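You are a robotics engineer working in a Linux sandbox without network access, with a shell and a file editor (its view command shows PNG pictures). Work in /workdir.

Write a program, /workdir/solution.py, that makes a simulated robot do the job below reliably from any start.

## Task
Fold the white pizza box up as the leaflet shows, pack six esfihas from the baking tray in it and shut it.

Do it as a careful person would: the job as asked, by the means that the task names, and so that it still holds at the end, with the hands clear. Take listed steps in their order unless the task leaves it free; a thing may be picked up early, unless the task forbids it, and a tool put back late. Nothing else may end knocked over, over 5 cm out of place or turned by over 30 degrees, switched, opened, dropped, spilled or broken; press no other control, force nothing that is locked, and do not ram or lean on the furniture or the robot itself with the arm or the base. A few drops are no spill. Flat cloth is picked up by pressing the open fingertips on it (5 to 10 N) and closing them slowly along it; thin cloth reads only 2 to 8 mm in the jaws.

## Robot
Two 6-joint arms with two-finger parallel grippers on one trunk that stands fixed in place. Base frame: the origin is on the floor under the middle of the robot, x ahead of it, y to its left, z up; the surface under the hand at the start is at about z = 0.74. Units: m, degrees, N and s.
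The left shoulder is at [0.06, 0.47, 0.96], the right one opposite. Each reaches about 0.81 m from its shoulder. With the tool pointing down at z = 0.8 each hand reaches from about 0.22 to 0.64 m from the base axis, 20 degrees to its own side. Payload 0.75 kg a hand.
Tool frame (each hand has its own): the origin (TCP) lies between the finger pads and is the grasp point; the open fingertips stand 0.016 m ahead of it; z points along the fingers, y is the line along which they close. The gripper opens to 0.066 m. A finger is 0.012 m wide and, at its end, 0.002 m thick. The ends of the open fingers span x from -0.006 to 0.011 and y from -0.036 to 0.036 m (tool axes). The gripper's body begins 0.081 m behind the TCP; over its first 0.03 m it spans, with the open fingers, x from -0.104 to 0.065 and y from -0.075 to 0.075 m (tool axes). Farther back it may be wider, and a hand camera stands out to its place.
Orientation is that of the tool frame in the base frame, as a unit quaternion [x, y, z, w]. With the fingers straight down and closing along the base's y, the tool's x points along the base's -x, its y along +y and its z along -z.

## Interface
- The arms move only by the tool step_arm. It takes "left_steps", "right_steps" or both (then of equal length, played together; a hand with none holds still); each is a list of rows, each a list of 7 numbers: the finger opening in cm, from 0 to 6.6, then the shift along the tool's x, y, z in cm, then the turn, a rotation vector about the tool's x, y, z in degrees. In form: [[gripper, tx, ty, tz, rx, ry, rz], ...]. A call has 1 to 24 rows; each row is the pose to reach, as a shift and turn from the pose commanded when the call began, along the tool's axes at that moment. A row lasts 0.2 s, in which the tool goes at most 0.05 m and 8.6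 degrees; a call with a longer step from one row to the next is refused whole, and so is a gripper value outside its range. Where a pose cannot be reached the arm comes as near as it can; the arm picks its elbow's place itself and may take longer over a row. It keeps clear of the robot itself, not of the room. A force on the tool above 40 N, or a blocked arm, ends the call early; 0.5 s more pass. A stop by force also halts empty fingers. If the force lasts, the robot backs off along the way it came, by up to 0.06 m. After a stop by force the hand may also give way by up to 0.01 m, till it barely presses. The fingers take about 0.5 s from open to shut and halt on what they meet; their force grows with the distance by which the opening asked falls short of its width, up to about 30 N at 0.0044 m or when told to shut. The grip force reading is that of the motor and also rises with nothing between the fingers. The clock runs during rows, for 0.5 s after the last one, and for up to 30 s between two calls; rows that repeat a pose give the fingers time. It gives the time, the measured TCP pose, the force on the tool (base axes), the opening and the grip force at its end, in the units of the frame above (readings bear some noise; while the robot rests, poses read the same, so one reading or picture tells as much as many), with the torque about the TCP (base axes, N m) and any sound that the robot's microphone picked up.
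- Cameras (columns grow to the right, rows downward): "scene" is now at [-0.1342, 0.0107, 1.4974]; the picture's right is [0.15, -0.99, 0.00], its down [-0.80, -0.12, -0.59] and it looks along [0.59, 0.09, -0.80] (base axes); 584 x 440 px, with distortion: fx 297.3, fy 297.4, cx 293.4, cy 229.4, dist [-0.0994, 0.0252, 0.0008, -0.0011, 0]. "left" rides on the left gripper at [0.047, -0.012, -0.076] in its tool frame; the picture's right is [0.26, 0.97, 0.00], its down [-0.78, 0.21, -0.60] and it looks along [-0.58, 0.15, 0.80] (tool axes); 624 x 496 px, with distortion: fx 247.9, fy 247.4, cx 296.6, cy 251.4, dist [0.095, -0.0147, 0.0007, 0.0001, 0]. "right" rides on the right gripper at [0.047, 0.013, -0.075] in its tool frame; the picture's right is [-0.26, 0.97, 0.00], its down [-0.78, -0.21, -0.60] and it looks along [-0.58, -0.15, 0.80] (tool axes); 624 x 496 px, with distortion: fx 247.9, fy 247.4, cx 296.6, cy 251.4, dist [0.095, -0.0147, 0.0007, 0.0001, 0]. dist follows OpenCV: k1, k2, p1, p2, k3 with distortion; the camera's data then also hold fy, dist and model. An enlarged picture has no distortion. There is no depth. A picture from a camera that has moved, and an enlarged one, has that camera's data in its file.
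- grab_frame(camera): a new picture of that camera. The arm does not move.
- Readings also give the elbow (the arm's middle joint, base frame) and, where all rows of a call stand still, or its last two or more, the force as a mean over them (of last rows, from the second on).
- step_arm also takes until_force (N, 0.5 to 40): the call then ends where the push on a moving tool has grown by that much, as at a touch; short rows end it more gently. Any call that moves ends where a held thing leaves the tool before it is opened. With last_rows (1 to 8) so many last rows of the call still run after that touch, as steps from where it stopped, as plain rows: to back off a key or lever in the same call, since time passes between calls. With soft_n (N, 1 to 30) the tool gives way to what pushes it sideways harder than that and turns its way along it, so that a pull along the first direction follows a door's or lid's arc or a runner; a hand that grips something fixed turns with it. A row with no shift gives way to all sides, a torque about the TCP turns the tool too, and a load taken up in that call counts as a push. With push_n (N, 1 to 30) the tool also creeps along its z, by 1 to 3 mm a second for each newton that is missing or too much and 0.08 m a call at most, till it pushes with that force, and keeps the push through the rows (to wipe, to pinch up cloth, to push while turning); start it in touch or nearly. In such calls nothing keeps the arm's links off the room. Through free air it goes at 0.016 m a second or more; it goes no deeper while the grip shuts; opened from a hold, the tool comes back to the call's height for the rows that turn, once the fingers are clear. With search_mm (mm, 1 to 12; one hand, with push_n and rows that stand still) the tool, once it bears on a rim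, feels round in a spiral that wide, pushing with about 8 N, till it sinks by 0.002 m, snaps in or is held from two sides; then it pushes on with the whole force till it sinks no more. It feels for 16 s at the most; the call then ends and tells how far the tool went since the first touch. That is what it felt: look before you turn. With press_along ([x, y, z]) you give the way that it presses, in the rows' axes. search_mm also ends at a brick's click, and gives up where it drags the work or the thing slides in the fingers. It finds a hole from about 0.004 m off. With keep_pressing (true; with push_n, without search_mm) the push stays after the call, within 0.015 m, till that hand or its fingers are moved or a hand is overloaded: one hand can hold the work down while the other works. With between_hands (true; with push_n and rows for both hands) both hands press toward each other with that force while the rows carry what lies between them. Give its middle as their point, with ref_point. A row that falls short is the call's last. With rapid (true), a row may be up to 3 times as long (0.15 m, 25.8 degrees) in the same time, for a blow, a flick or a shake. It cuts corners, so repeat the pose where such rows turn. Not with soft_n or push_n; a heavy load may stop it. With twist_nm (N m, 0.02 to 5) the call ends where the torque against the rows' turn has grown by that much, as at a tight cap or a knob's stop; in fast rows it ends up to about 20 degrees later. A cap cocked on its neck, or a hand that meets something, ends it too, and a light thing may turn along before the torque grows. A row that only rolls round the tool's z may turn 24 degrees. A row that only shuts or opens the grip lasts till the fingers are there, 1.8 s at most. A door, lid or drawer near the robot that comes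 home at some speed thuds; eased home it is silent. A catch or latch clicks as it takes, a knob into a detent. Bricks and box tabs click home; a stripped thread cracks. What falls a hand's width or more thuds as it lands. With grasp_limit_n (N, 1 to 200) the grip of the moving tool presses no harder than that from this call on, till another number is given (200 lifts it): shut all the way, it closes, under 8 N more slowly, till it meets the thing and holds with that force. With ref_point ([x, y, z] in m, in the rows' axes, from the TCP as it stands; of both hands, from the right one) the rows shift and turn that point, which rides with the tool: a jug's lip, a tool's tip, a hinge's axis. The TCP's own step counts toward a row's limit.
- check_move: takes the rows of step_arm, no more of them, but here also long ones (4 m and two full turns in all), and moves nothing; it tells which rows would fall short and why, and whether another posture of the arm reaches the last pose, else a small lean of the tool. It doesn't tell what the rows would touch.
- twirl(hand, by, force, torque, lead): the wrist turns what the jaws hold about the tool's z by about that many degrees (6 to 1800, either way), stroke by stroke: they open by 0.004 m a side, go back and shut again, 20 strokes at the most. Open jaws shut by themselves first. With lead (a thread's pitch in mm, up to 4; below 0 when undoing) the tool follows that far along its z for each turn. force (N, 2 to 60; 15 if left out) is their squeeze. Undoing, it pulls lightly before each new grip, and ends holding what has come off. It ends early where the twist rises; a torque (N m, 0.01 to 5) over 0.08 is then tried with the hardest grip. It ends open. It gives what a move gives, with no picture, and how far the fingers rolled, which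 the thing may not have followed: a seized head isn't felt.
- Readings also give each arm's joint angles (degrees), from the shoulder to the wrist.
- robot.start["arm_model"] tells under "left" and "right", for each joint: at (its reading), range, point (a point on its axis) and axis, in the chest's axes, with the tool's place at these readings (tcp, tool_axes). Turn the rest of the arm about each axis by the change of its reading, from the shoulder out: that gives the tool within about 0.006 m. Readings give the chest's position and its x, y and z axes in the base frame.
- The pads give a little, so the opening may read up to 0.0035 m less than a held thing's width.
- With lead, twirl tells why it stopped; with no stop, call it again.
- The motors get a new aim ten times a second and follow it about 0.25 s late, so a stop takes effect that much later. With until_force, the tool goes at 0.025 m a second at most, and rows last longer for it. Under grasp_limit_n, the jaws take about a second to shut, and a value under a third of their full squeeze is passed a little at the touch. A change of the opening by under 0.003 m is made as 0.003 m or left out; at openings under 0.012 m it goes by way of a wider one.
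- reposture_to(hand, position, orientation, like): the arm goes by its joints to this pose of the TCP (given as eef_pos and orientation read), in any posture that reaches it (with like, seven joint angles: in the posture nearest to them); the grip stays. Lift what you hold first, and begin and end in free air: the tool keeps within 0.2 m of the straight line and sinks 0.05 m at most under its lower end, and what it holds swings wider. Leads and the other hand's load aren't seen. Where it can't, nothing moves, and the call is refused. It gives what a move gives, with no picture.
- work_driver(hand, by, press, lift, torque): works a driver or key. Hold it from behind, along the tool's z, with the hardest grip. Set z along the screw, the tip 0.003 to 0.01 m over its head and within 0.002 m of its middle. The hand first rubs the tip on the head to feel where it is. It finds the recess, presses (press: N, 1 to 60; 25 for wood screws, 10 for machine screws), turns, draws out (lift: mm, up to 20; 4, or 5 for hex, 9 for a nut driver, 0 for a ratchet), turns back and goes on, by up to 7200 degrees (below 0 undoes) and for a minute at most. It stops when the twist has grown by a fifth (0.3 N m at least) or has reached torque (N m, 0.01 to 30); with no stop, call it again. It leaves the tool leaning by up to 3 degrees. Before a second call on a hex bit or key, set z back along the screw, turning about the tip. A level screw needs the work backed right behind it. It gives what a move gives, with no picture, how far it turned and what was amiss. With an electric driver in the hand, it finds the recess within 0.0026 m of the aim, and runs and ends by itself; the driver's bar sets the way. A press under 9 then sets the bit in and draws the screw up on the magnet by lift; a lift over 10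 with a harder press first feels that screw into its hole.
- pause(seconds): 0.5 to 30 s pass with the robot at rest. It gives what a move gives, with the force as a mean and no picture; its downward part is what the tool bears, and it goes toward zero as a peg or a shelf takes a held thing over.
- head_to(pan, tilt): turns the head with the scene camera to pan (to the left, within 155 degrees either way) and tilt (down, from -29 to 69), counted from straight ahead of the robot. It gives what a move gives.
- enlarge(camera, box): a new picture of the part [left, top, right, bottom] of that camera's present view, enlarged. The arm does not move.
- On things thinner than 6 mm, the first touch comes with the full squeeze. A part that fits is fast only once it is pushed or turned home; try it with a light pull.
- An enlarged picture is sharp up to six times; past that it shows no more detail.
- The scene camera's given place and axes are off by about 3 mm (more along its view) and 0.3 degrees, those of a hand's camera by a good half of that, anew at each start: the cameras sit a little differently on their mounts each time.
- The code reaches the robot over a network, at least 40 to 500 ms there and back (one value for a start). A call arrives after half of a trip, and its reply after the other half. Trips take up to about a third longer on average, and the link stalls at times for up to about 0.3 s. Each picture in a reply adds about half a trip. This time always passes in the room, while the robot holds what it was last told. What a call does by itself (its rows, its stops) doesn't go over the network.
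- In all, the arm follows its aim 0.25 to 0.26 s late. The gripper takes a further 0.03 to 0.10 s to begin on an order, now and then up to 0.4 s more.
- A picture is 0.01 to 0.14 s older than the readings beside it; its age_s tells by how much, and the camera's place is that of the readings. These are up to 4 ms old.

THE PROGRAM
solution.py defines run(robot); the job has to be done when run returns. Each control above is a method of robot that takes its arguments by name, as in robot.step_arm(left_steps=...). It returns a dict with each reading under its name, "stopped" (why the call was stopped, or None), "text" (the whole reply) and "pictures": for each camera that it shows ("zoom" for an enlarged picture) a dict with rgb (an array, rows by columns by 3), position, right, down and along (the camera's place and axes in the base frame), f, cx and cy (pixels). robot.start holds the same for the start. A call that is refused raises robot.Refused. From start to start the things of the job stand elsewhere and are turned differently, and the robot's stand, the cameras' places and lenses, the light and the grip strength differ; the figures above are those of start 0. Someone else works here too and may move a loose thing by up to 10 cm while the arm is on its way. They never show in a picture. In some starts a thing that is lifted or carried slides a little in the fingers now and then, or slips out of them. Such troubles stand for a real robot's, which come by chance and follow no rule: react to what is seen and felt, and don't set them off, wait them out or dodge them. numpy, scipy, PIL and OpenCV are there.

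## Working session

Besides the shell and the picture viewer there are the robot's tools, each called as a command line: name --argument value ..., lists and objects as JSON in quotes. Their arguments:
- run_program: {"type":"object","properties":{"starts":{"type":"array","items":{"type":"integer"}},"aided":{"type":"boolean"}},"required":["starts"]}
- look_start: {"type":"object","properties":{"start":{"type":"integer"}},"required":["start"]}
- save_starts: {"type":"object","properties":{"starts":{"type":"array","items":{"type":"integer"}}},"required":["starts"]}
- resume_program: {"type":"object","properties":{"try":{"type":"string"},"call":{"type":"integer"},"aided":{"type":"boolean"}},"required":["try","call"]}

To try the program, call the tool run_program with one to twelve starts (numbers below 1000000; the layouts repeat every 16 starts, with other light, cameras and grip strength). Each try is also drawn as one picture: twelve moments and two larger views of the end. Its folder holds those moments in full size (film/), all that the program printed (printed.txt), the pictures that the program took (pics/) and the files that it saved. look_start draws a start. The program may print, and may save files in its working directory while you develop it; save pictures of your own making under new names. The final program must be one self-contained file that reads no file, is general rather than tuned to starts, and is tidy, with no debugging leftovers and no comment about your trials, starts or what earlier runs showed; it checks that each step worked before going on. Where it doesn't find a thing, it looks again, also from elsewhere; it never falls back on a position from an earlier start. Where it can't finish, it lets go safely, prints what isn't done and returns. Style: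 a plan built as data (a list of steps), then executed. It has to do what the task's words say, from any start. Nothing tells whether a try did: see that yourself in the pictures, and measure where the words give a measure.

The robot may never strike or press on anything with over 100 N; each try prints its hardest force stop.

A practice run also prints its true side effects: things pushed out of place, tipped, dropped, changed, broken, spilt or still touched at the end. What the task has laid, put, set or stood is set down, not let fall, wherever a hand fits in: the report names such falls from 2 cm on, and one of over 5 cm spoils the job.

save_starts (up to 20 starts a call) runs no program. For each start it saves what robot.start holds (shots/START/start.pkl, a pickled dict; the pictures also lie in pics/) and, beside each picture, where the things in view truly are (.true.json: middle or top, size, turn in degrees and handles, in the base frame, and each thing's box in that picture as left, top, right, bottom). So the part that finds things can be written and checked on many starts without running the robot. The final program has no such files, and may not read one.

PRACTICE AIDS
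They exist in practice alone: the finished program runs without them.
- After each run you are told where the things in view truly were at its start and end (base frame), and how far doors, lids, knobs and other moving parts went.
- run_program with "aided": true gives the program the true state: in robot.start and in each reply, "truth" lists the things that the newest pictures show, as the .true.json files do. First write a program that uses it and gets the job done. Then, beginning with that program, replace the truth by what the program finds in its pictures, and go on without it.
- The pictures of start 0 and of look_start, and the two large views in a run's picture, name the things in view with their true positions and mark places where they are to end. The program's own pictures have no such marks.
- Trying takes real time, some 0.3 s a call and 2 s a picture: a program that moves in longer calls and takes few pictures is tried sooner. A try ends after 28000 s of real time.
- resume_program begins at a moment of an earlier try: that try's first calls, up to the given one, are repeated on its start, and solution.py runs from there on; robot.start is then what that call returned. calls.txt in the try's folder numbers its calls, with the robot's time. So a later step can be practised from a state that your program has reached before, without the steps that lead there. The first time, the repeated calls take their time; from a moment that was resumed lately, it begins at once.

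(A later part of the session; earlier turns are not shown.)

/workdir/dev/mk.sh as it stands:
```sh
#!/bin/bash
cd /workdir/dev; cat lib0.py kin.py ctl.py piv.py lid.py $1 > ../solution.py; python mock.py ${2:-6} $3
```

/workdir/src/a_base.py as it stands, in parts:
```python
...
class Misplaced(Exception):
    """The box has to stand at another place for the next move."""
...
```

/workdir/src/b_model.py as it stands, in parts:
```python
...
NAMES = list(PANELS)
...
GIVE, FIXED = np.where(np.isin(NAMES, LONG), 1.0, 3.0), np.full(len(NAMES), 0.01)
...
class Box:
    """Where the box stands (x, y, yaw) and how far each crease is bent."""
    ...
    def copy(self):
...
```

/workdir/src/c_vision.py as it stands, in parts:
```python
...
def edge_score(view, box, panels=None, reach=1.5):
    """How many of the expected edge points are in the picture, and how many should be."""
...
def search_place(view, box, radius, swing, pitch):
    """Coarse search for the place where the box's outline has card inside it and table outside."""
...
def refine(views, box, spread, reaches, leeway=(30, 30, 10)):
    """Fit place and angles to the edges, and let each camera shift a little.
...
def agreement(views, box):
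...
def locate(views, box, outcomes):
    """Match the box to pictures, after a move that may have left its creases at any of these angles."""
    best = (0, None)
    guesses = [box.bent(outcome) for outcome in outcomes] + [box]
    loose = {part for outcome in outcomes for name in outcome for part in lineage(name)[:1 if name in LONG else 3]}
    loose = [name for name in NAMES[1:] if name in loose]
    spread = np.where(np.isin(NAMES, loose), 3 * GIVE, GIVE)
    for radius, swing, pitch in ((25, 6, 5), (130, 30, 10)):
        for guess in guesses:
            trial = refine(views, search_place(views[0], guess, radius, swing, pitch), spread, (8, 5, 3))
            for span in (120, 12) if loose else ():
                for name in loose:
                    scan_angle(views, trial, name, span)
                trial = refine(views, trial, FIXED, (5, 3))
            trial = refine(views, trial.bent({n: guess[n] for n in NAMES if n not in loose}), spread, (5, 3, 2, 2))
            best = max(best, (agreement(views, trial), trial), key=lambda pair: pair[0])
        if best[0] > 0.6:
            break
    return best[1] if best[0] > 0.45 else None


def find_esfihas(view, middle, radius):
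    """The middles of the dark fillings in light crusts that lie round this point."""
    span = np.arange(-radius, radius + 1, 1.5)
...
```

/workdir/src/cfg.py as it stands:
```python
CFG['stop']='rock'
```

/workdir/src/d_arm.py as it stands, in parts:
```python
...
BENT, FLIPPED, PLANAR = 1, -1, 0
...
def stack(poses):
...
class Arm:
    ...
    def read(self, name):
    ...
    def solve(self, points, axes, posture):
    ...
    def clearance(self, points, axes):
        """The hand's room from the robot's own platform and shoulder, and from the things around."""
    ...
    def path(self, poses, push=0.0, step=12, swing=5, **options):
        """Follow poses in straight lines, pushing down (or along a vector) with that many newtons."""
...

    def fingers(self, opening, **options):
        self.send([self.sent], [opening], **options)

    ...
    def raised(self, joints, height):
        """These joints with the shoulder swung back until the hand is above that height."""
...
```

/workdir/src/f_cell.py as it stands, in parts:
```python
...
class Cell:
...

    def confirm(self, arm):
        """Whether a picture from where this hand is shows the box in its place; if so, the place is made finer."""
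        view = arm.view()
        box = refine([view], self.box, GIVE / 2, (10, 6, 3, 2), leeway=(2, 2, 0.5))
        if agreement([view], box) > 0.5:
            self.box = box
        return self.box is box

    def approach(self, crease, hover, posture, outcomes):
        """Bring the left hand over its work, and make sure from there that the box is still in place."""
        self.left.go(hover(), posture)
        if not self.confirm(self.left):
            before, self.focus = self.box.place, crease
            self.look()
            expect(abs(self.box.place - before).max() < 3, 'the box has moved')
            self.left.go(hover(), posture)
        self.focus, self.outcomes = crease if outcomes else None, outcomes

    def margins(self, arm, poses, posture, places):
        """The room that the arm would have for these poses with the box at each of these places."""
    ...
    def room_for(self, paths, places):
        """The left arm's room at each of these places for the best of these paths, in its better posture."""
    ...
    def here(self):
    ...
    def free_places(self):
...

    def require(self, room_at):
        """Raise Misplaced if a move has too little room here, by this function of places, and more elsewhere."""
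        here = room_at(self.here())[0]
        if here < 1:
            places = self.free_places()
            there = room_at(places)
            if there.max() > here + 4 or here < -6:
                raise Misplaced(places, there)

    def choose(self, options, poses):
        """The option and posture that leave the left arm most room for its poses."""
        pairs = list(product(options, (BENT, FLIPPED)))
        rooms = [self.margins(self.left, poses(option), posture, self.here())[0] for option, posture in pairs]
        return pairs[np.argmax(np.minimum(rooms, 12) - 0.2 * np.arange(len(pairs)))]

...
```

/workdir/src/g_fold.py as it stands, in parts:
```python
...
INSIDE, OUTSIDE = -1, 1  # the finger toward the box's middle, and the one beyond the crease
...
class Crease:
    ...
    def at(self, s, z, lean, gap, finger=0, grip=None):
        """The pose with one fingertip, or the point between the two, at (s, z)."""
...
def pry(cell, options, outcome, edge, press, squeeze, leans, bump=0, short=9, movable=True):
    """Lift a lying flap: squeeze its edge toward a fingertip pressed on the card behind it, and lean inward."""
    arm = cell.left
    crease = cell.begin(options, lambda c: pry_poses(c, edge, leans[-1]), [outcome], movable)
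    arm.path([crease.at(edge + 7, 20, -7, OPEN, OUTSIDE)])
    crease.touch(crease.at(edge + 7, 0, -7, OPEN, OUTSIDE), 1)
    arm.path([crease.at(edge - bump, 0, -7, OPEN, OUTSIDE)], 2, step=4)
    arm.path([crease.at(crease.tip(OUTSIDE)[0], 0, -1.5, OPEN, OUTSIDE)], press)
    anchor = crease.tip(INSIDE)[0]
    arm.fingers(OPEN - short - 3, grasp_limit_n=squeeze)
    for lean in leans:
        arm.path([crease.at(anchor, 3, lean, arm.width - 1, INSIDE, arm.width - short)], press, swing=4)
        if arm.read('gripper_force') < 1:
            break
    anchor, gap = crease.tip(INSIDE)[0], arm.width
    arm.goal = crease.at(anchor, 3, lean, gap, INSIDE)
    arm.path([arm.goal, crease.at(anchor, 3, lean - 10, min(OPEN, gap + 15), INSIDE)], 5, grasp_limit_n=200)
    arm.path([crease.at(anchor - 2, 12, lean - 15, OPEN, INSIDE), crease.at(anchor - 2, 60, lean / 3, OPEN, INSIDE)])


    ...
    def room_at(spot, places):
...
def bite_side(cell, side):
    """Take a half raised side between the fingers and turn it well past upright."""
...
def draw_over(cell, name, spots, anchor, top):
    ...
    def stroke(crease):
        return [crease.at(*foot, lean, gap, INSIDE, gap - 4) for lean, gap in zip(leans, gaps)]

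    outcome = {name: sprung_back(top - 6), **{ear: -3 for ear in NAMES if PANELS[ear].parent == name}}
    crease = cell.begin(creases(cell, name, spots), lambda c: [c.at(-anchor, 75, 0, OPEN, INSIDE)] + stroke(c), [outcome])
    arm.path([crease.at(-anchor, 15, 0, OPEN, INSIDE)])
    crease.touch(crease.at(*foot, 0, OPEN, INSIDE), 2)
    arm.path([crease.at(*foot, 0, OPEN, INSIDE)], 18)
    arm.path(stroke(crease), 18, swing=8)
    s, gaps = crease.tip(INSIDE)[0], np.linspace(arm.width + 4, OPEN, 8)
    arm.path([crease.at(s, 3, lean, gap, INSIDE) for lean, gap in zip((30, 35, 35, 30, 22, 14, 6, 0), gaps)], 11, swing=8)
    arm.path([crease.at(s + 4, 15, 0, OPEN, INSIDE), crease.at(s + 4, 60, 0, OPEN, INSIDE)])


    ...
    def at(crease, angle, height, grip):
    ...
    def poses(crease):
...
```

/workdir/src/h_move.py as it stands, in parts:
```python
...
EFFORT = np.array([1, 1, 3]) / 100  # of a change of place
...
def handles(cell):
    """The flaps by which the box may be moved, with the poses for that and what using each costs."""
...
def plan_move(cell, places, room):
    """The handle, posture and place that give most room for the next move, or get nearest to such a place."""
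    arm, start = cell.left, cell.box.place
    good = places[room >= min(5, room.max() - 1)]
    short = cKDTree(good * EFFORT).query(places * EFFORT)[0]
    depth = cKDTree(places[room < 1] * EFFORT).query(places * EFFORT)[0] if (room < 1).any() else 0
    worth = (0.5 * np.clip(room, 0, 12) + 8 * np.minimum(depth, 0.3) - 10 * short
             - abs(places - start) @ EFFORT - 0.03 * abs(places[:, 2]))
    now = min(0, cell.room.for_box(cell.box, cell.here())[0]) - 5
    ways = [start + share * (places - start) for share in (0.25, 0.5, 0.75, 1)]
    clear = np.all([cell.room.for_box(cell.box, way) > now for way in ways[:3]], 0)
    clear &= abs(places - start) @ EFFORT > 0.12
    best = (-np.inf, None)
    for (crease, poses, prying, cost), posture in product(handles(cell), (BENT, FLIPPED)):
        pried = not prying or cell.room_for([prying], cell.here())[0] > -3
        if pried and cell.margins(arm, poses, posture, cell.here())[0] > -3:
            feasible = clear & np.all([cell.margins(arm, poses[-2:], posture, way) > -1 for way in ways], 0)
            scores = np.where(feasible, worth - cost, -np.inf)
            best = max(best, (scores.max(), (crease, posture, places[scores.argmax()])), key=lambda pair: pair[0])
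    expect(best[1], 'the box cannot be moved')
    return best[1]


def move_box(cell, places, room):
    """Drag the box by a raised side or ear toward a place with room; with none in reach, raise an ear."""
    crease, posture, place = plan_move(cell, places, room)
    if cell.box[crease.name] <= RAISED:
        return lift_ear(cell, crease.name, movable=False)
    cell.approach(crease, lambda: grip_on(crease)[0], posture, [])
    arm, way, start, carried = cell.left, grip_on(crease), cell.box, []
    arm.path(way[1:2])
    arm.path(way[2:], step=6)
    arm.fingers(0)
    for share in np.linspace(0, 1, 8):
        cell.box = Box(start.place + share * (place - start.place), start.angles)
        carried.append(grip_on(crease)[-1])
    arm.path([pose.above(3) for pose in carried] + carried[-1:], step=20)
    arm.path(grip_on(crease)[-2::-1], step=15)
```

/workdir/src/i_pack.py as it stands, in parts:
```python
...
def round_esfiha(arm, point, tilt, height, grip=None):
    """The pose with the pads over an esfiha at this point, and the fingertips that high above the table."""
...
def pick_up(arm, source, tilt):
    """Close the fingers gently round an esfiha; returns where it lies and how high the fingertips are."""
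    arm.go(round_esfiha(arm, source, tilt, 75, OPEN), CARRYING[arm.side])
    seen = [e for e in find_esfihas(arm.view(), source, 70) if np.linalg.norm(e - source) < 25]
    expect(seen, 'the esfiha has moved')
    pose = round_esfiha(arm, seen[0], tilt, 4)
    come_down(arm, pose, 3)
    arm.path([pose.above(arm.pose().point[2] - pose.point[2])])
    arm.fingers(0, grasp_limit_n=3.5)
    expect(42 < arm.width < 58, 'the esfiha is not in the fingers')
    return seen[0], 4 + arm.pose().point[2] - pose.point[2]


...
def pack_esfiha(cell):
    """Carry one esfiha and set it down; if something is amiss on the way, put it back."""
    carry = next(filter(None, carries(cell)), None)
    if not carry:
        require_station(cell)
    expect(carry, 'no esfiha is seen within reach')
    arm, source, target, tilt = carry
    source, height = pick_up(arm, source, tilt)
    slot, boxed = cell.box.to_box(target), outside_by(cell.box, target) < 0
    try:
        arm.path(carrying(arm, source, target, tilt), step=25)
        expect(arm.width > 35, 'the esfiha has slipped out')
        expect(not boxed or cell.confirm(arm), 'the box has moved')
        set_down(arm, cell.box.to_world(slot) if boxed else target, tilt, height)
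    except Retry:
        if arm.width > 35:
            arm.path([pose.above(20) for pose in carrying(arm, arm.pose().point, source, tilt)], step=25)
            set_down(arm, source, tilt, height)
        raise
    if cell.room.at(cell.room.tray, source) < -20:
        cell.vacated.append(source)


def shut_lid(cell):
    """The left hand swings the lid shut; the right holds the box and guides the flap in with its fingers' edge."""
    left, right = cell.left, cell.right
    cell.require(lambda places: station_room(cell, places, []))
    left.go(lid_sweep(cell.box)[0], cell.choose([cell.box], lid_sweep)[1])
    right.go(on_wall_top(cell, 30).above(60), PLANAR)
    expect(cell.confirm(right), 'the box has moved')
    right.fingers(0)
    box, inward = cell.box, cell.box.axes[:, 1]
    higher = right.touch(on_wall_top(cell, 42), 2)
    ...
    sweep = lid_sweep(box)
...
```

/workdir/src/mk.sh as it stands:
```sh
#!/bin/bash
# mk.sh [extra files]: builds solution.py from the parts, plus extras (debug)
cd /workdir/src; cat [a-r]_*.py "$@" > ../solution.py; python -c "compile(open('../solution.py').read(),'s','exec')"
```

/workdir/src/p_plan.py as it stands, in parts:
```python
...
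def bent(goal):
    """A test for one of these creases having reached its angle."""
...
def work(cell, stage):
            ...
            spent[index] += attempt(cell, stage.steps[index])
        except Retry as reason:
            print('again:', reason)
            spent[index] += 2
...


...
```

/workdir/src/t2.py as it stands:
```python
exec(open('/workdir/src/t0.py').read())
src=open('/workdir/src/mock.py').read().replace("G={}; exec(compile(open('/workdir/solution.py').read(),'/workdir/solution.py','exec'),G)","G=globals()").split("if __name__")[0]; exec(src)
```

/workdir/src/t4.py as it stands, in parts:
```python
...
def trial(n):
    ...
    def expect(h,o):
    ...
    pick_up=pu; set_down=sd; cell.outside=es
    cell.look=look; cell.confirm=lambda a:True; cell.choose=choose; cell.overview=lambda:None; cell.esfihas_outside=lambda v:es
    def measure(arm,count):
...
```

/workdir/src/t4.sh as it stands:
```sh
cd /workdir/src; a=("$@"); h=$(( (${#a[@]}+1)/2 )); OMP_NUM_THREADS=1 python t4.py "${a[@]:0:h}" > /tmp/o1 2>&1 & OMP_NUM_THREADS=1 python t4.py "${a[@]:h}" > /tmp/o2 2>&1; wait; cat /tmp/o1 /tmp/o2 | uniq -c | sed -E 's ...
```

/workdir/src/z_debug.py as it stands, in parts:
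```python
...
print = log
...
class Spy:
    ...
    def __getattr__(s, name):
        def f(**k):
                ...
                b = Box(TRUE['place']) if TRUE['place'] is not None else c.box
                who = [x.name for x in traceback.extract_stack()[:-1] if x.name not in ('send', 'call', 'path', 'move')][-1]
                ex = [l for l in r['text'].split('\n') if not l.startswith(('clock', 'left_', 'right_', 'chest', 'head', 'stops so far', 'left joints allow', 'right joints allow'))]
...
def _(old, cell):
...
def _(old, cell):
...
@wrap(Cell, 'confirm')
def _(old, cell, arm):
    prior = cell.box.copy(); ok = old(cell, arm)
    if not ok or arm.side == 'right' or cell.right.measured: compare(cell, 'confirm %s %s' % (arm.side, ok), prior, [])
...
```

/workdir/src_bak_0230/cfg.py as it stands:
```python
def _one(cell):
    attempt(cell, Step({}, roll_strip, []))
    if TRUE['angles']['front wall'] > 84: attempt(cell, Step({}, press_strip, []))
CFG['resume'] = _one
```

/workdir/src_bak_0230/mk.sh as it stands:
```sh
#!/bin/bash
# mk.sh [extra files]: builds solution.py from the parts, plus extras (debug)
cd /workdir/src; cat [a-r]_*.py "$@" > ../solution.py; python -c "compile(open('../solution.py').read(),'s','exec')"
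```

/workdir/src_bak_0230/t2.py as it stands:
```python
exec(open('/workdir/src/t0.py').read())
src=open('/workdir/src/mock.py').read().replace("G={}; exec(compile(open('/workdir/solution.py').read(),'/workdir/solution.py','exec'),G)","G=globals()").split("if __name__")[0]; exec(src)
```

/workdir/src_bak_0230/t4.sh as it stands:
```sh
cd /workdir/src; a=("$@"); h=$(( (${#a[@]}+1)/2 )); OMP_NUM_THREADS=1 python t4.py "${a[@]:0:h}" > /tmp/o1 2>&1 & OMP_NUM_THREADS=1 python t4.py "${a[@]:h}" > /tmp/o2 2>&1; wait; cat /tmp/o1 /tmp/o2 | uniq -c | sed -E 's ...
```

View /tmp/a.png

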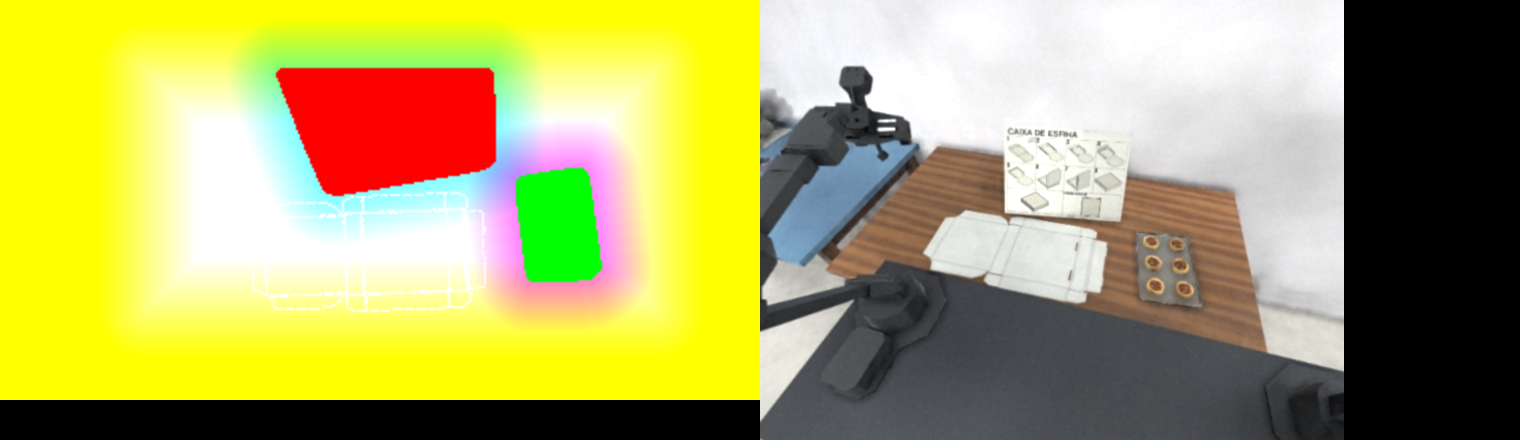

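```bash
cd /workdir/src; python3 - <<'E'
def sub(f,a,b,n=1):
    s=open(f).read(); assert s.count(a)>=1,(f,a); open(f,'w').write(s.replace(a,b))
def between(f,a,b,new):
    s=open(f).read(); i=s.index(a); j=s.index(b,i); open(f,'w').write(s[:i]+new+s[j:])
between('h_move.py',"        pried = not prying","    expect(best[1]",'''        reach = 2 + min(cell.room_for([prying or poses], cell.here())[0],
                        cell.margins(arm, poses, posture, cell.here())[0])
        if reach > -8:
            carried = np.min([cell.margins(arm, poses[-2:], posture, way) for way in ways]
                             + [cell.margins(arm, poses, posture, places) + 2], 0)
            scores = np.where(clear & (carried > -5), worth - cost + 2 * np.minimum(carried, min(0, reach)), -np.inf)
            best = max(best, (scores.max(), (crease, posture, places[scores.argmax()])), key=lambda pair: pair[0])
''')
between('f_cell.py',"    def confirm(self, arm):","    def approach(",'''    def confirm(self, arm, least=0.42):
        """Whether a picture from where this hand is shows the box in its place; a clear one makes the place finer."""
        view, place = arm.view(), self.box.place
        stayed = refine([view], self.box, GIVE / 2, (10, 6, 3, 2), leeway=(2, 2, 0.5))
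        moved = refine([view], search_place(view, self.box, 110, 20, 10), FIXED, (10, 6, 3, 2))
        gain = np.subtract(edge_score(view, moved, reach=2), edge_score(view, stayed, reach=2)) @ (1, -0.3)
        if gain > 10 and abs(moved.place - place).max() > 6:
            return False
        if agreement([view], stayed) > 0.5:
            self.box = Box(stayed.place, self.box.angles)
        return agreement([view], stayed) > least

''')
sub('c_vision.py',"""            best = max(best, (agreement(views, trial), trial), key=lambda pair: pair[0])
        if best[0] > 0.6:
            break
    return best[1] if best[0] > 0.45 else None
""","""            best = max(best, (agreement(views, trial), trial), key=lambda pair: pair[0])
        if best[0] > 0.6:
            break
    if best[0] > 0.45:
        # A slight change in a crease that was left alone is taken for noise.
        return best[1].bent({name: box[name] for name in NAMES if name not in loose
                             and abs(best[1][name] - box[name]) < 0.5 * GIVE[NAMES.index(name)]})
""")
sub('i_pack.py',"expect(not boxed or cell.confirm(arm), 'the box has moved')","expect(not boxed or cell.confirm(arm, 0.18), 'the box has moved')")
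sub('i_pack.py',"expect(cell.confirm(right), 'the box has moved')","expect(cell.confirm(right, 0.25), 'the box has moved')")
sub('i_pack.py',"""    seen = [e for e in find_esfihas(arm.view()""","""    arm.path([round_esfiha(arm, source, tilt, 36)])
    seen = [e for e in find_esfihas(arm.view()""")
sub('d_arm.py',"""    def fingers(self, opening""","""    def press_on(self, poses, push, **options):
        \"\"\"Follow poses with a firm push, eased where the force comes near a stop; returns the push that is left.\"\"\"
        for first in range(0, len(poses), 3):
            push -= np.clip(np.linalg.norm(self.read('force')) - 25, 0, push / 2)
            self.path(poses[first:first + 3], push, **options)
        return push

    def fingers(self, opening""")
sub('g_fold.py',"""        arm.path([crease.at(anchor, 3, lean, arm.width - 1, INSIDE, arm.width - short)], press, swing=4)""","""        press = arm.press_on([crease.at(anchor, 3, lean, arm.width - 1, INSIDE, arm.width - short)], press, swing=4)""")
sub('g_fold.py',"""    arm.path(stroke(crease), 18, swing=8)
""","""    push = arm.press_on(stroke(crease), 18, swing=8)
""")
sub('g_fold.py',"""    arm.path([crease.at(s, 3, lean, gap, INSIDE) for lean, gap in zip((30, 35, 35, 30, 22, 14, 6, 0), gaps)], 11, swing=8)""",
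"""    arm.path([crease.at(s, 3, lean, gap, INSIDE) for lean, gap in zip((30, 35, 35, 30, 22, 14, 6, 0), gaps)],
             0.6 * push, swing=8)""")
sub('z_debug.py',"""def _(old, cell, arm):
    prior = cell.box.copy(); ok = old(cell, arm)""","""def _(old, cell, arm, *a):
    prior = cell.box.copy(); ok = old(cell, arm, *a)""")
sub('z_debug.py',"('send', 'call', 'path', 'move')","('send', 'call', 'path', 'move', 'press_on')")
sub('t4.py',"cell.confirm=lambda a:True","cell.confirm=lambda *a:True")
sub('p_plan.py',"""        except Retry as reason:
            print('again:', reason)""","""        except Exception as reason:
            print('again:', reason)""")
E
grep -n "crease.tip(INSIDE)\[0\], np.linspace" -A3 g_fold.py; time bash t4.sh 0 1 2 3 4 5 6 7 8 9 10 11 12 13 14 15 | cut -c1-420
```

```text
202:    s, gaps = crease.tip(INSIDE)[0], np.linspace(arm.width + 4, OPEN, 8)
203-    arm.path([crease.at(s, 3, lean, gap, INSIDE) for lean, gap in zip((30, 35, 35, 30, 22, 14, 6, 0), gaps)],
204-             0.6 * push, swing=8)
205-    arm.path([crease.at(s + 4, 15, 0, OPEN, INSIDE), crease.at(s + 4, 60, 0, OPEN, INSIDE)])
  1 0 fbe+2 fs+18 fs+14 fs+6 fs+17 ->(420,140,-5) nbe+14 ns+10 ns+13 ->(460,220,15) ns+12 ns+11 | nfe+14 nbe+17 ->(330,220,0) ffe+12 fbe+31 | fw+3 ->(310,400,0) fw+12 fw+15 fw+12 fw+24 | ->(370,400,0) bw+15 | ->(290,400,-5) fw+10 fw+10 ->(290,400,-35) nw+21 nw+17 ->(310,380,-10) f+12 | ->(350,20,-15) views 76 R24 R20 R8 R4 R4 R4 | S+22 | 475
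  1 1 ffe+14 fs+13 fs+6 fs+6 fs+3 ->(430,300,-5) nfe+12 ns+16 ns+13 ->(410,280,25) ns+13 ns+18 | nfe+23 ->(430,280,5) nbe+13 ->(390,300,5) ffe+12 fbe+30 | fw+9 ->(370,440,0) fw+12 fw+15 fw+18 fw+28 | bw+17 | ->(270,440,-10) fw+11 fw+12 ->(290,440,-35) nw+22 nw+16 ->(330,440,0) f+12 | ->(340,220,-15) views 17 L4 L8 L4 L28 L24 R4T L4 | S+13 | 488
  1 2 fbe+13 fs+3 fs+14 fs+9 fs+13 ->(420,140,0) nbe+12 ns+11 ns+11 ->(390,240,25) ns+8 ns+13 | nfe+20 ->(410,240,0) nbe+13 ->(350,240,0) ffe+12 fbe+31 | fw+5 ->(340,420,0) fw+12 fw+16 fw+15 fw+26 | bw+13 | fw+4 fw+10 ->(350,420,-25) nw+19 nw+12 ->(350,420,0) f+14 | ->(350,80,-15) views 55 L28 R24 L4* R24 R20 R4 R4 | S+20 | 477
  1 3 fbe+4 ->(340,120,10) fs+12 fs+12 fs+11 fs+18 ->(390,220,0) nfe+7 ->(380,240,15) ns+11 ns+13 ->(380,420,-45) ns+12 ns+12 | ->(380,400,10) nfe+16 ->(400,420,-5) nbe+12 ->(360,420,-5) ffe+28 fbe+31 | fw+18 fw+14 fw+17 fw+17 fw+27 | bw+17 | ->(270,400,-10) fw+11 fw+12 ->(270,400,-35) nw+20 nw+20 ->(320,400,0) f+12 | ->(340,40,-5) views 74 R28 R20 R12 R4 R4 R4 | S+22 | 493
  1 4 fbe+8 ->(280,620,-15) fs+21 fs+13 fs+13 ->(310,640,-15) fs+13 ->(420,640,5) nfe+12 ns+1 ns+13 ->(440,640,-20) ns+13 ns+14 | nfe+11 nbe+24 ffe+26 ->(390,640,0) fbe+13 | fw+13 fw+25 fw+24 fw+14 fw+27 | bw+10 | ->(250,500,-15) fw+12 fw+20 ->(260,500,-40) nw+21 nw+16 ->(330,440,0) f+12 | ->(360,140,-10) views 42 L8 L24 L28 R24 L4* R24 R16 | S+21 | 486
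  1 5 nbe+18 ->(390,340,-5) ffe+12 fs+10 fs+3 fs+3 ->(390,280,5) fs+12 ->(510,240,5) ns+11 ns+8 ns+3 ns+1 | nfe+15 nbe+22 ->(350,240,0) ffe+12 fbe+31 | ->(390,320,0) fw+14 ->(370,440,0) fw+12 fw+15 fw+18 fw+28 | bw+17 | ->(470,140,30) fw+12 fw+12 ->(520,80,15) nw+13 nw+14 f+22 | ->(350,60,-15) ->(380,60,-15) views 65 R24 L4* R24 L4* R24 R20 R4 R4 | S+17 | 506
  1 6 fbe-1 ->(390,140,15) fs+13 fs+13 fs+9 fs+15 ->(420,160,0) nbe+11 ns+9 ns+13 ->(460,220,15) ns+12 ns+11 | nfe+14 nbe+17 ->(330,220,0) ffe+12 fbe+31 | fw+3 ->(310,400,0) fw+12 fw+15 fw+12 fw+24 | ->(370,400,0) bw+15 | ->(290,400,-5) fw+10 fw+10 ->(290,400,-35) nw+21 nw+17 ->(310,380,-10) f+12 | ->(340,40,-15) views 70 R28 R24 R12 R4 R4 R4 | S+22 | 484
  1 7 ffe+8 nfe+2 ->(360,340,15) fs+13 fs+13 fs+12 fs+10 ns+10 ->(400,340,15) ns+12 ->(420,320,25) ns+13 ns+19 | nfe+26 ->(420,320,0) nbe+12 ffe+10 fbe+13 | fw+12 ->(370,440,0) fw+12 fw+15 fw+18 fw+28 | bw+17 | ->(280,420,-10) fw+10 fw+14 ->(280,420,-35) nw+22 nw+18 ->(330,420,0) f+13 | ->(330,200,0) views 25 L4 L28 L12 L28 R28 L4* R28 | S+17 | 486
  1 8 fbe+17 ->(410,200,25) fs+12 fs+13 fs+11 fs+19 ->(450,220,0) nfe+13 ns+2 ns+13 ns+7 ns+9 | nfe+22 nbe+17 ->(330,220,0) ffe+12 fbe+31 | fw+3 ->(310,400,0) fw+12 fw+15 fw+12 fw+24 | ->(370,400,0) bw+15 | ->(290,400,-5) fw+10 fw+10 ->(290,400,-35) nw+21 nw+17 ->(320,400,0) f+12 | ->(350,140,-15) views 42 L28 L28 R20 L4* R20 L4* R20 R16 | S+17 | 498
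  1 9 fbe+16 fs+15 fs+18 fs+12 fs+22 ->(410,140,0) nbe+11 ns+10 ns+12 ->(410,140,30) ns+7 ns+15 | ->(410,140,0) nfe+14 nbe+18 ->(330,220,0) ffe+12 fbe+31 | fw+3 ->(310,400,0) fw+12 fw+15 fw+12 fw+24 | ->(370,400,0) bw+15 | ->(270,400,-10) fw+11 fw+12 ->(290,400,-35) nw+21 nw+17 ->(320,400,0) f+12 | ->(340,40,-5) views 74 R28 R20 R12 R24 R4 R4 | S+22 | 484
  1 10 fbe+8 fs+3 fs+11 nbe+7 ->(390,240,5) fs+8 fs+11 nfe+5 ns+10 ns+4 ->(450,260,15) ns+12 ns+15 | nfe+20 nbe+14 ->(360,260,0) ffe+13 fbe+31 | fw+8 ->(340,420,0) fw+12 fw+16 fw+15 fw+26 | bw+13 | fw+4 fw+10 ->(350,420,-25) nw+19 nw+12 ->(350,400,0) f+15 | ->(350,40,-20) views 67 R28 R28 R12 R8 R4 R4 | S+16 | 469
  1 11 fbe+3 ->(380,260,25) fs+5 fs+19 fs+15 fs+19 ->(420,300,5) nfe+9 ns+15 ns+13 ->(400,300,25) ns+11 ns+20 | nfe+26 ->(430,280,10) nbe+12 ->(380,280,0) ffe+12 fbe+29 | fw+9 ->(370,440,0) fw+12 fw+15 fw+18 fw+28 | bw+17 | ->(270,440,-10) fw+11 fw+12 ->(270,440,-35) nw+20 nw+18 ->(330,440,0) f+12 | ->(340,160,-5) views 34 L8 L4 L28 L24 R28 R20 | S+21 | 484
  1 12 fbe+10 fs+4 fs+13 fs+7 fs+17 nfe+4 ns+4 ns+8 ->(450,260,15) ns+12 ns+15 | nfe+20 nbe+14 ->(360,260,0) ffe+13 fbe+31 | fw+8 ->(340,420,0) fw+12 fw+16 fw+15 fw+26 | bw+13 | fw+4 fw+10 ->(350,420,-25) nw+19 nw+12 ->(350,420,0) f+14 | ->(350,80,-20) views 56 R24 L4* R24 L4* R24 R20 R4 R4 | S+14 | 470
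  9 again: the box cannot be moved
  1 13 fbe+7 fs+12 fs+12 GIVEUP fold the sides up 40
  1 14 ffe+3 nbe+13 ->(390,340,5) fs+9 fs+9 fs+5 fs+6 nfe+6 ns+10 ns+4 ->(420,340,25) ns+14 ns+19 | nfe+27 nbe+3 ffe+3 fbe+31 | ->(420,340,0) fw+14 ->(370,440,0) fw+12 fw+15 fw+18 fw+28 | bw+17 | ->(280,420,-10) fw+10 fw+14 ->(280,420,-35) nw+22 nw+18 ->(330,420,0) f+13 | ->(360,140,-10) views 42 L28 L20 L12 R24 L4* R24 R16 | S+21 | 489
  1 15 fbe+10 fs+14 fs+16 fs+13 fs+17 ->(420,160,-5) nbe+13 ns+8 ns+12 ->(450,260,15) ns+12 ns+15 | nfe+20 nbe+14 ->(360,260,0) ffe+13 fbe+31 | fw+8 ->(340,420,0) fw+12 fw+16 fw+15 fw+26 | bw+13 | fw+4 fw+10 ->(350,420,-25) nw+19 nw+12 ->(330,380,-10) f+14 | ->(340,40,-10) views 70 R28 R24 R12 R4 R4 R4 | S+26 | 457
real	4m46.115s
user	8m24.621s
sys	0m53.010s
```

```bash
cd /workdir/src; cat > /tmp/s4.py <<'E'
import sys; __name__='x'
exec(open('/workdir/src/t4.py').read())
ALLOWANCE=6
cell=trial(13); print(cell.box.place,cell.box.angles)
for (crease,poses,prying,cost),post in product(handles(cell),(BENT,FLIPPED)):
    print(crease.name,crease.spot[:2],crease.sign,post,'pry %.0f'%cell.room_for([prying or poses],cell.here())[0],'grip %.0f'%cell.margins(cell.left,poses,post,cell.here())[0], 'clear %.0f'%cell.left.clearance(*stack(poses)).min(), cell.left.solve(poses[-1].point,poses[-1].axes,post))
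try: bite_side(cell,'far side')
except Misplaced as m: print(m.args[1].max())
E
python3 /tmp/s4.py | tail -24
```

```text
again: the box cannot be moved
13 fbe+7 fs+12 fs+12 GIVEUP fold the sides up 40
[417. 166.  18.] [ 0.  0.  0.  0.  0.  0.  0.  0.  0.  0.  0. 40.  0. 22.  0.]
far side [101.5   0. ] 1 1 pry -63 grip -63 clear -63 [ 21.   83.4  11.2  28.3 117.3 -45.1]
far side [101.5   0. ] 1 -1 pry -63 grip -63 clear -63 [  21.    83.4   11.2 -151.7 -117.3  134.9]
far side [101.5   0. ] -1 1 pry -64 grip -64 clear -64 [ 20.5  83.4  11.2  28.  117.5 134.4]
far side [101.5   0. ] -1 -1 pry -64 grip -64 clear -64 [  20.5   83.4   11.2 -152.  -117.5  -45.6]
far side [101.5  60. ] 1 1 pry -52 grip -52 clear -52 [ 16.5  83.6  11.2  25.7 119.1 -49.7]
far side [101.5  60. ] 1 -1 pry -52 grip -52 clear -52 [  16.5   83.6   11.2 -154.3 -119.1  130.3]
far side [101.5  60. ] -1 1 pry -53 grip -53 clear -53 [ 16.1  78.   22.6  24.2 114.1 127.1]
far side [101.5  60. ] -1 -1 pry -53 grip -53 clear -53 [  16.1   78.    22.6 -155.8 -114.1  -52.9]
far side [101.5 -60. ] 1 1 pry -75 grip -75 clear -75 [ 24.9  83.1  11.2  30.3 115.6 -41.2]
far side [101.5 -60. ] 1 -1 pry -75 grip -75 clear -75 [  24.9   83.1   11.2 -149.7 -115.6  138.8]
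far side [101.5 -60. ] -1 1 pry -72 grip -72 clear -72 [ 24.5  83.1  11.2  30.2 115.8 138.5]
far side [101.5 -60. ] -1 -1 pry -72 grip -72 clear -72 [  24.5   83.1   11.2 -149.8 -115.8  -41.5]
near front ear [-122.5 -103. ] 1 1 pry -1 grip -19 clear 62 [  61.7   82.4   11.2   -8.7  127.6 -103. ]
near front ear [-122.5 -103. ] 1 -1 pry -1 grip -23 clear 62 [  61.7   82.4   11.2  171.3 -127.6   77. ]
near front ear [-122.5 -103. ] -1 1 pry -0 grip -19 clear 104 [ 61.2  82.4  11.2  -9.1 127.6  76.4]
near front ear [-122.5 -103. ] -1 -1 pry -0 grip -23 clear 104 [  61.2   82.4   11.2  170.9 -127.6 -103.6]
near back ear [-122.5  103. ] 1 1 pry 3 grip -18 clear -18 [ 29.5  21.6 154.4 134.3  39.1 -85.7]
near back ear [-122.5  103. ] 1 -1 pry 3 grip -18 clear -18 [ 29.5  21.6 154.4 -45.7 -39.1  94.3]
near back ear [-122.5  103. ] -1 1 pry -43 grip -66 clear -66 [ 30.9  21.5 155.2 136.3  39.6  93.4]
near back ear [-122.5  103. ] -1 -1 pry -43 grip -66 clear -66 [ 30.9  21.5 155.2 -43.7 -39.6 -86.6]
23.587770212138878
```

```bash
cd /workdir/src; cat > /tmp/ed.py <<'E'
def sub(f,a,b):
    s=open(f).read(); assert s.count(a)==1,(f,a,s.count(a)); open(f,'w').write(s.replace(a,b))
def between(f,a,b,new):
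    s=open(f).read(); i=s.index(a); j=s.index(b,i) if b else len(s); open(f,'w').write(s[:i]+new+s[j:])
E
python3 - <<'E'
exec(open('/tmp/ed.py').read())
between('f_cell.py',"    def require(self, room_at):","    def choose(",'''    def require(self, room_at):
        """Raise Misplaced if a move has too little room here, by this function of places, and the box can be moved."""
        here = room_at(self.here())[0]
        if here < 1:
            places = self.free_places()
            there = room_at(places)
            shift = there.max() > here + 4 and plan_move(self, places, there)
            if shift:
                raise Misplaced(*shift)
            expect(here > -10, 'the box cannot be moved')

''')
sub('h_move.py',"""    short = cKDTree(good * EFFORT).query(places * EFFORT)[0]
""","""    short, short_now = (cKDTree(good * EFFORT).query(p * EFFORT)[0] for p in (places, start))
""")
sub('h_move.py',"""    clear &= abs(places - start) @ EFFORT > 0.12
""","""    clear &= (abs(places - start) @ EFFORT > 0.12) & (short < short_now - 0.05)
""")
sub('h_move.py',"""    expect(best[1], 'the box cannot be moved')
""","")
sub('h_move.py','''def move_box(cell, places, room):
    """Drag the box by a raised side or ear toward a place with room; with none in reach, raise an ear."""
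    crease, posture, place = plan_move(cell, places, room)
''','''def move_box(cell, crease, posture, place):
    """Drag the box to a place by a side or an ear; an ear that still lies flat is only raised."""
''')
E
time bash t4.sh 13 3 | cut -c1-420
```

```text
  1 13 fbe+7 fs+12 fs+12 fs-4 fs+14 nbe+4 ->(450,160,10) ns+12 ns+14 ns+5 ns+7 | nfe+7 nbe+20 ->(330,220,0) ffe+12 fbe+31 | fw+3 ->(310,400,0) fw+12 fw+15 fw+12 fw+24 | ->(370,400,0) bw+15 | ->(290,400,-5) fw+10 fw+10 ->(290,400,-35) nw+21 nw+17 ->(320,400,0) f+12 | ->(350,80,-10) views 59 L28 R24 L4* R24 R16 R8 R4 | S+25 | 477
  1 3 fbe+4 ->(340,120,10) fs+12 fs+12 fs+11 fs+18 ->(390,220,0) nfe+7 ->(380,240,15) ns+11 ns+13 ->(380,420,-45) ns+12 ns+12 | ->(380,400,10) nfe+16 ->(400,420,-5) nbe+12 ->(360,420,-5) ffe+28 fbe+31 | fw+18 fw+14 fw+17 fw+17 fw+27 | bw+17 | ->(270,400,-10) fw+11 fw+12 ->(270,400,-35) nw+20 nw+20 ->(320,400,0) f+12 | ->(340,40,-5) views 74 R28 R20 R12 R4 R4 R4 | S+22 | 493
real	0m34.789s
user	0m59.162s
sys	0m7.466s
```

```bash
cd /workdir/src; echo "CFG['keep_view']=True" > cfg.py; ./mk.sh z_debug.py
```

```text
(no output)
```

resume_program --try "094_start1" --call 702 --aided true

```text
start 1: the program ran to its end; ended at 1955 s after 417 calls; force stops 7, the hardest at 51 N; side effects: none; picture: runs/097_start1/film.png
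truly, at the start (base frame, m): white pizza box middle [0.351, 0.308, 0.741], turned -6.0 degrees; esfiha middle [0.427, -0.12, 0.753], turned 131.0 degrees; white pizza box inside top [0.351, 0.31, 0.743], turned -6.0 degrees; esfiha middle [0.467, -0.049, 0.753], turned 81.0 degrees; esfiha middle [0.324, 0.031, 0.753], turned -119.0 degrees; esfiha middle [0.356, -0.08, 0.753], turned 31.0 degrees; esfiha middle [0.284, -0.04, 0.753], turned -69.0 degrees; esfiha middle [0.396, -0.009, 0.753], turned -19.0 degrees; white pizza box right side middle [0.474, 0.296, 0.741], turned to 0.0 degrees (shut 90.0, open 0.0); white pizza box right front ear middle [0.46, 0.166, 0.741], turned to 0.0 degrees (shut 90.0, open 0.0); white pizza box front wall middle [0.338, 0.181, 0.741], turned to -0.0 degrees (shut 90.0, open 0.0); white pizza box wall top middle [0.336, 0.156, 0.741], turned to 0.0 degrees (shut 90.0, open 0.0); white pizza box right back ear middle [0.486, 0.423, 0.741], turned to 0.0 degrees (shut 90.0, open 0.0); leaflet middle [0.682, 0.249, 0.873], turned -84.0 degrees; white pizza box inner wall middle [0.333, 0.132, 0.741], turned to 0.0 degrees (shut 90.0, open 0.0); white pizza box back wall middle [0.364, 0.436, 0.741], turned to -0.0 degrees (shut 90.0, open 0.0)
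truly, at the end (base frame, m): white pizza box middle [0.326, 0.125, 0.741], turned -10.0 degrees; esfiha middle [0.374, 0.198, 0.752], turned -155.0 degrees; white pizza box inside top [0.326, 0.127, 0.743], turned -10.0 degrees; esfiha middle [0.3, 0.207, 0.752], turned -57.0 degrees; esfiha middle [0.373, 0.134, 0.752], turned -105.0 degrees; esfiha middle [0.299, 0.156, 0.752], turned 39.0 degrees; esfiha middle [0.348, 0.076, 0.752], turned 2.0 degrees; esfiha middle [0.272, 0.086, 0.752], turned 118.0 degrees; white pizza box lid flap middle [0.364, 0.333, 0.968], turned to -27.0 degrees (shut 90.0, open 0.0); white pizza box right lid wing middle [0.449, 0.263, 0.865], turned to 90.1 degrees (shut 90.0, open 0.0); white pizza box lid middle [0.357, 0.295, 0.858], turned to 48.9 degrees (shut 90.0, open 0.0); white pizza box left lid wing middle [0.258, 0.298, 0.865], turned to 88.3 degrees (shut 90.0, open 0.0); white pizza box wall top middle [0.307, 0.023, 0.784], turned to 94.9 degrees (shut 90.0, open 0.0); white pizza box right side middle [0.425, 0.107, 0.763], turned to 90.8 degrees (shut 90.0, open 0.0); white pizza box right back ear middle [0.42, 0.215, 0.763], turned to 85.1 degrees (shut 90.0, open 0.0); white pizza box left back ear middle [0.269, 0.243, 0.763], turned to 83.2 degrees (shut 90.0, open 0.0)
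truly, parts that move: white pizza box right side turns from 90 (shut) to 0 (open) degrees: 0 at the start, -0.1 to 143.7 on the way, 90.8 at the end; white pizza box right front ear turns from 90 (shut) to 0 (open) degrees: 0 at the start, -16.6 to 139.6 on the way, 89.6 at the end; white pizza box front wall turns from 90 (shut) to 0 (open) degrees: -0 at the start, -3 to 96.9 on the way, 89.4 at the end; white pizza box wall top turns from 90 (shut) to 0 (open) degrees: 0 at the start, -0.2 to 98 on the way, 94.9 at the end; white pizza box right back ear turns from 90 (shut) to 0 (open) degrees: 0 at the start, -15.9 to 153.6 on the way, 85.1 at the end; white pizza box inner wall turns from 90 (shut) to 0 (open) degrees: 0 at the start, -0.4 to 109.5 on the way, 84.2 at the end; white pizza box back wall turns from 90 (shut) to 0 (open) degrees: -0 at the start, -0.2 to 85.9 on the way, 25.6 at the end; white pizza box lid turns from 90 (shut) to 0 (open) degrees: 0 at the start, -2.6 to 94.9 on the way, 48.9 at the end
done calls 415 real 636 f=-27 nW=88 l=49 fW=90 nbe=83 bw=26 fbe=85 wt=95 fw=89 iw=84 ffe=90 nfe=90 fs=91 ns=91
```

```bash
cd /workdir/runs; grep -v "^   " 097_start1/log.txt | cut -c1-190 | head -70
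```

```text
RESUMED /workdir/state2/1270.70_0.3560.pkl 1271.2 [340.5 223.2 -10.2] [ 0.  92.4 88.2 90.   8.8 -2.5 55.2 92.7 89.  82.  91.3 92.4 88.9 84.5 89.9]
STEP pack_esfiha call 0 real 1027
 PICK left 22 -192 14 4
 confirm left True 13 pic 2 t 1291 place 339 222 -10 d -1.6 -0.4 -0.6  
 LOOK 24 pic 3 t 1304 place 338 222 -10 d -3.2 -0.6 -0.3  
 STOCK 28 [[33, 67]] 5 true [[34, 67, 12]]
STEP pack_esfiha call 28 real 1057
 PICK left 104 -218 14 8
 confirm left True 40 pic 7 t 1327 place 338 222 -10 d -3.5 -0.9 -0.2  
 LOOK 52 pic 8 t 1341 place 338 222 -10 d -3.2 -0.8 -0.4  
 STOCK 56 [[33, 67], [-43, 63]] 4 true [[34, 67, 12], [-41, 65, 12]]
STEP pack_esfiha call 56 real 1085
 PICK left 0 -268 14 4
again: the esfiha has moved
 LOOK 65 pic 12 t 1356 place 339 222 -10 d -1.9 -0.6 -0.4  
 STOCK 69 [[-44, 63], [33, 67]] 4 true [[33, 66, 12], [-42, 64, 12]]
STEP pack_esfiha call 69 real 1095
 PICK left 56 -226 14 4
 confirm left True 80 pic 16 t 1378 place 339 222 -10 d -1.9 -0.6 -0.4  
 LOOK 91 pic 17 t 1392 place 338 222 -10 d -2.7 -0.9 -0.4  
 STOCK 95 [[-44, 63], [33, 67], [43, 4]] 3 true [[34, 67, 12], [-41, 65, 12], [45, 6, 12]]
STEP pack_esfiha call 95 real 1124
 PICK left 180 -246 14 28
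 confirm left True 110 pic 21 t 1418 place 338 222 -10 d -2.7 -0.9 -0.4  
 LOOK 120 pic 22 t 1431 place 335 223 -10 d -5.0 1.2 -0.1  
 STOCK 124 [[33, 66], [-43, 65], [43, 6], [-33, 9]] 2 true [[37, 66, 12], [-39, 64, 12], [48, 5, 12], [-28, 8, 12]]
STEP pack_esfiha call 124 real 1154
 PICK left 80 -296 14 20
 confirm left True 136 pic 26 t 1454 place 335 223 -10 d -5.0 1.2 -0.1  
 LOOK 146 pic 27 t 1467 place 337 222 -10 d -2.8 0.2 -0.4  
 STOCK 150 [[33, 66], [-43, 65], [29, -52], [44, 6], [-33, 9]] 1 true [[35, 67, 12], [-41, 65, 12], [45, 6, 12], [-30, 9, 12], [32, -51, 12]]
STEP pack_esfiha call 150 real 1179
 PICK right 157 -324 14 4
 LOOK 173 pic 31 t 1504 place 339 223 -10 d -1.4 1.5 -0.3  
 STOCK 177 [[33, 66], [-43, 63], [30, -51], [44, 6], [-33, 9]] 1 true [[33, 65, 12], [-42, 63, 12], [44, 4, 12], [-31, 7, 12], [31, -53, 12]]
STEP pack_esfiha call 177 real 1203
 PICK left 27 -194 14 4
 confirm left True 190 pic 35 t 1526 place 338 222 -10 d -2.2 0.5 -0.3  
 LOOK 202 pic 36 t 1540 place 338 222 -10 d -2.2 0.1 -0.4  
 STOCK 206 [[33, 67], [-45, -56], [-43, 63], [44, 6], [30, -51], [-33, 9]] 0 true [[34, 67, 12], [-42, 65, 12], [45, 6, 12], [-31, 9, 12], [32, -51, 12], [-43, -55, 12]]
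STEP shut_lid call 206 real 1231
 confirm right True 211 pic 39 t 1552 place 338 222 -10 d -2.2 0.5 -0.3  
again: stopped in row 5 (left hand): the force on the tool passed its limit at 45 N (the readings are from after the stop); the commanded pose is now the measured one
 LOOK 234 pic 41 t 1596 place 337 221 -16 d -2.4 0.5 -0.3 bw=34 l=45 f=72 BAD f 72/14 wt 88/92 l 45/36
STEP shut_lid call 234 real 1292
 confirm right True 239 pic 42 t 1611 place 337 221 -16 d -2.4 0.5 -0.3  BAD wt 88/92
 LOOK 264 pic 44 t 1656 place 337 222 -15 d -2.3 3.2 0.3 bw=63 l=115 f=6 BAD nW 94/90 f 6/-26 wt 88/93 l 115/56 bw 63/49
STEP shut_lid call 264 real 1356
 confirm right True 269 pic 45 t 1670 place 337 220 -16 d -2.5 1.1 0.2  BAD wt 88/93 iw 90/86
again: stopped in row 23 (left hand): the force on the tool passed its limit at 48 N (the readings are from after the stop); the commanded pose is now the measured one
 LOOK 288 pic 47 t 1702 place 338 221 -16 d -1.2 4.2 -0.3 bw=61 l=117 f=-16 BAD nW 94/90 f -16/-26 wt 88/93 l 117/57 bw 61/50
STEP shut_lid call 288 real 1399
 confirm right True 293 pic 48 t 1715 place 337 217 -16 d -2.3 0.8 -0.3  BAD wt 88/93 iw 90/86
again: stopped in row 6 (left hand): the force on the tool passed its limit at 47 N (the readings are from after the stop); the commanded pose is now the measured one
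 LOOK 319 pic 50 t 1756 place 328 153 -14 d 4.4 27.1 -0.7 bw=90 l=113 f=86 BAD nW 94/88 fW 91/88 nbe 82/86 f 86/-26 l 113/57 bw 90/51
STEP shut_lid call 319 real 1463
 MOVE
 confirm left True 322 pic 51 t 1778 place 330 152 -15 d 6.6 26.4 -0.8  BAD fW 91/88 wt 88/95 iw 90/84 l 57/53 bw 51/39
 hover fs 102 0 +1 +1 322 pic 51 t 1778 place 330 152 -15 d 6.6 26.4 -0.8  BAD fW 91/88 iw 90/84 l 57/53
 LOOK 331 pic 52 t 1792 place 339 192 -14 d -3.4 1.2 0.1  BAD nW 94/88 l 56/53
STEP shut_lid call 331 real 1491
 MOVE
 confirm left True 334 pic 53 t 1798 place 339 192 -14 d -3.3 1.4 0.0  BAD iw 90/84 l 56/53
 hover fs 102 0 +1 +1 334 pic 53 t 1798 place 339 192 -14 d -3.3 1.4 0.0  BAD iw 90/84 l 56/53
 LOOK 343 pic 54 t 1811 place 348 221 -15 d -3.8 0.3 0.1  BAD nW 94/88 l 56/53
STEP shut_lid call 343 real 1510
 confirm right True 348 pic 55 t 1819 place 350 220 -15 d -2.5 -0.2 0.1  BAD iw 90/84 l 56/53
again: stopped in row 4 (left hand): the force on the tool passed its limit at 51 N (the readings are from after the stop); the commanded pose is now the measured one
 LOOK 367 pic 57 t 1852 place 349 197 -13 d -3.7 3.4 -0.1 bw=57 l=121 f=-13 BAD nW 94/87 f -13/-27 l 121/57 bw 57/51
STEP shut_lid call 367 real 1558
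```

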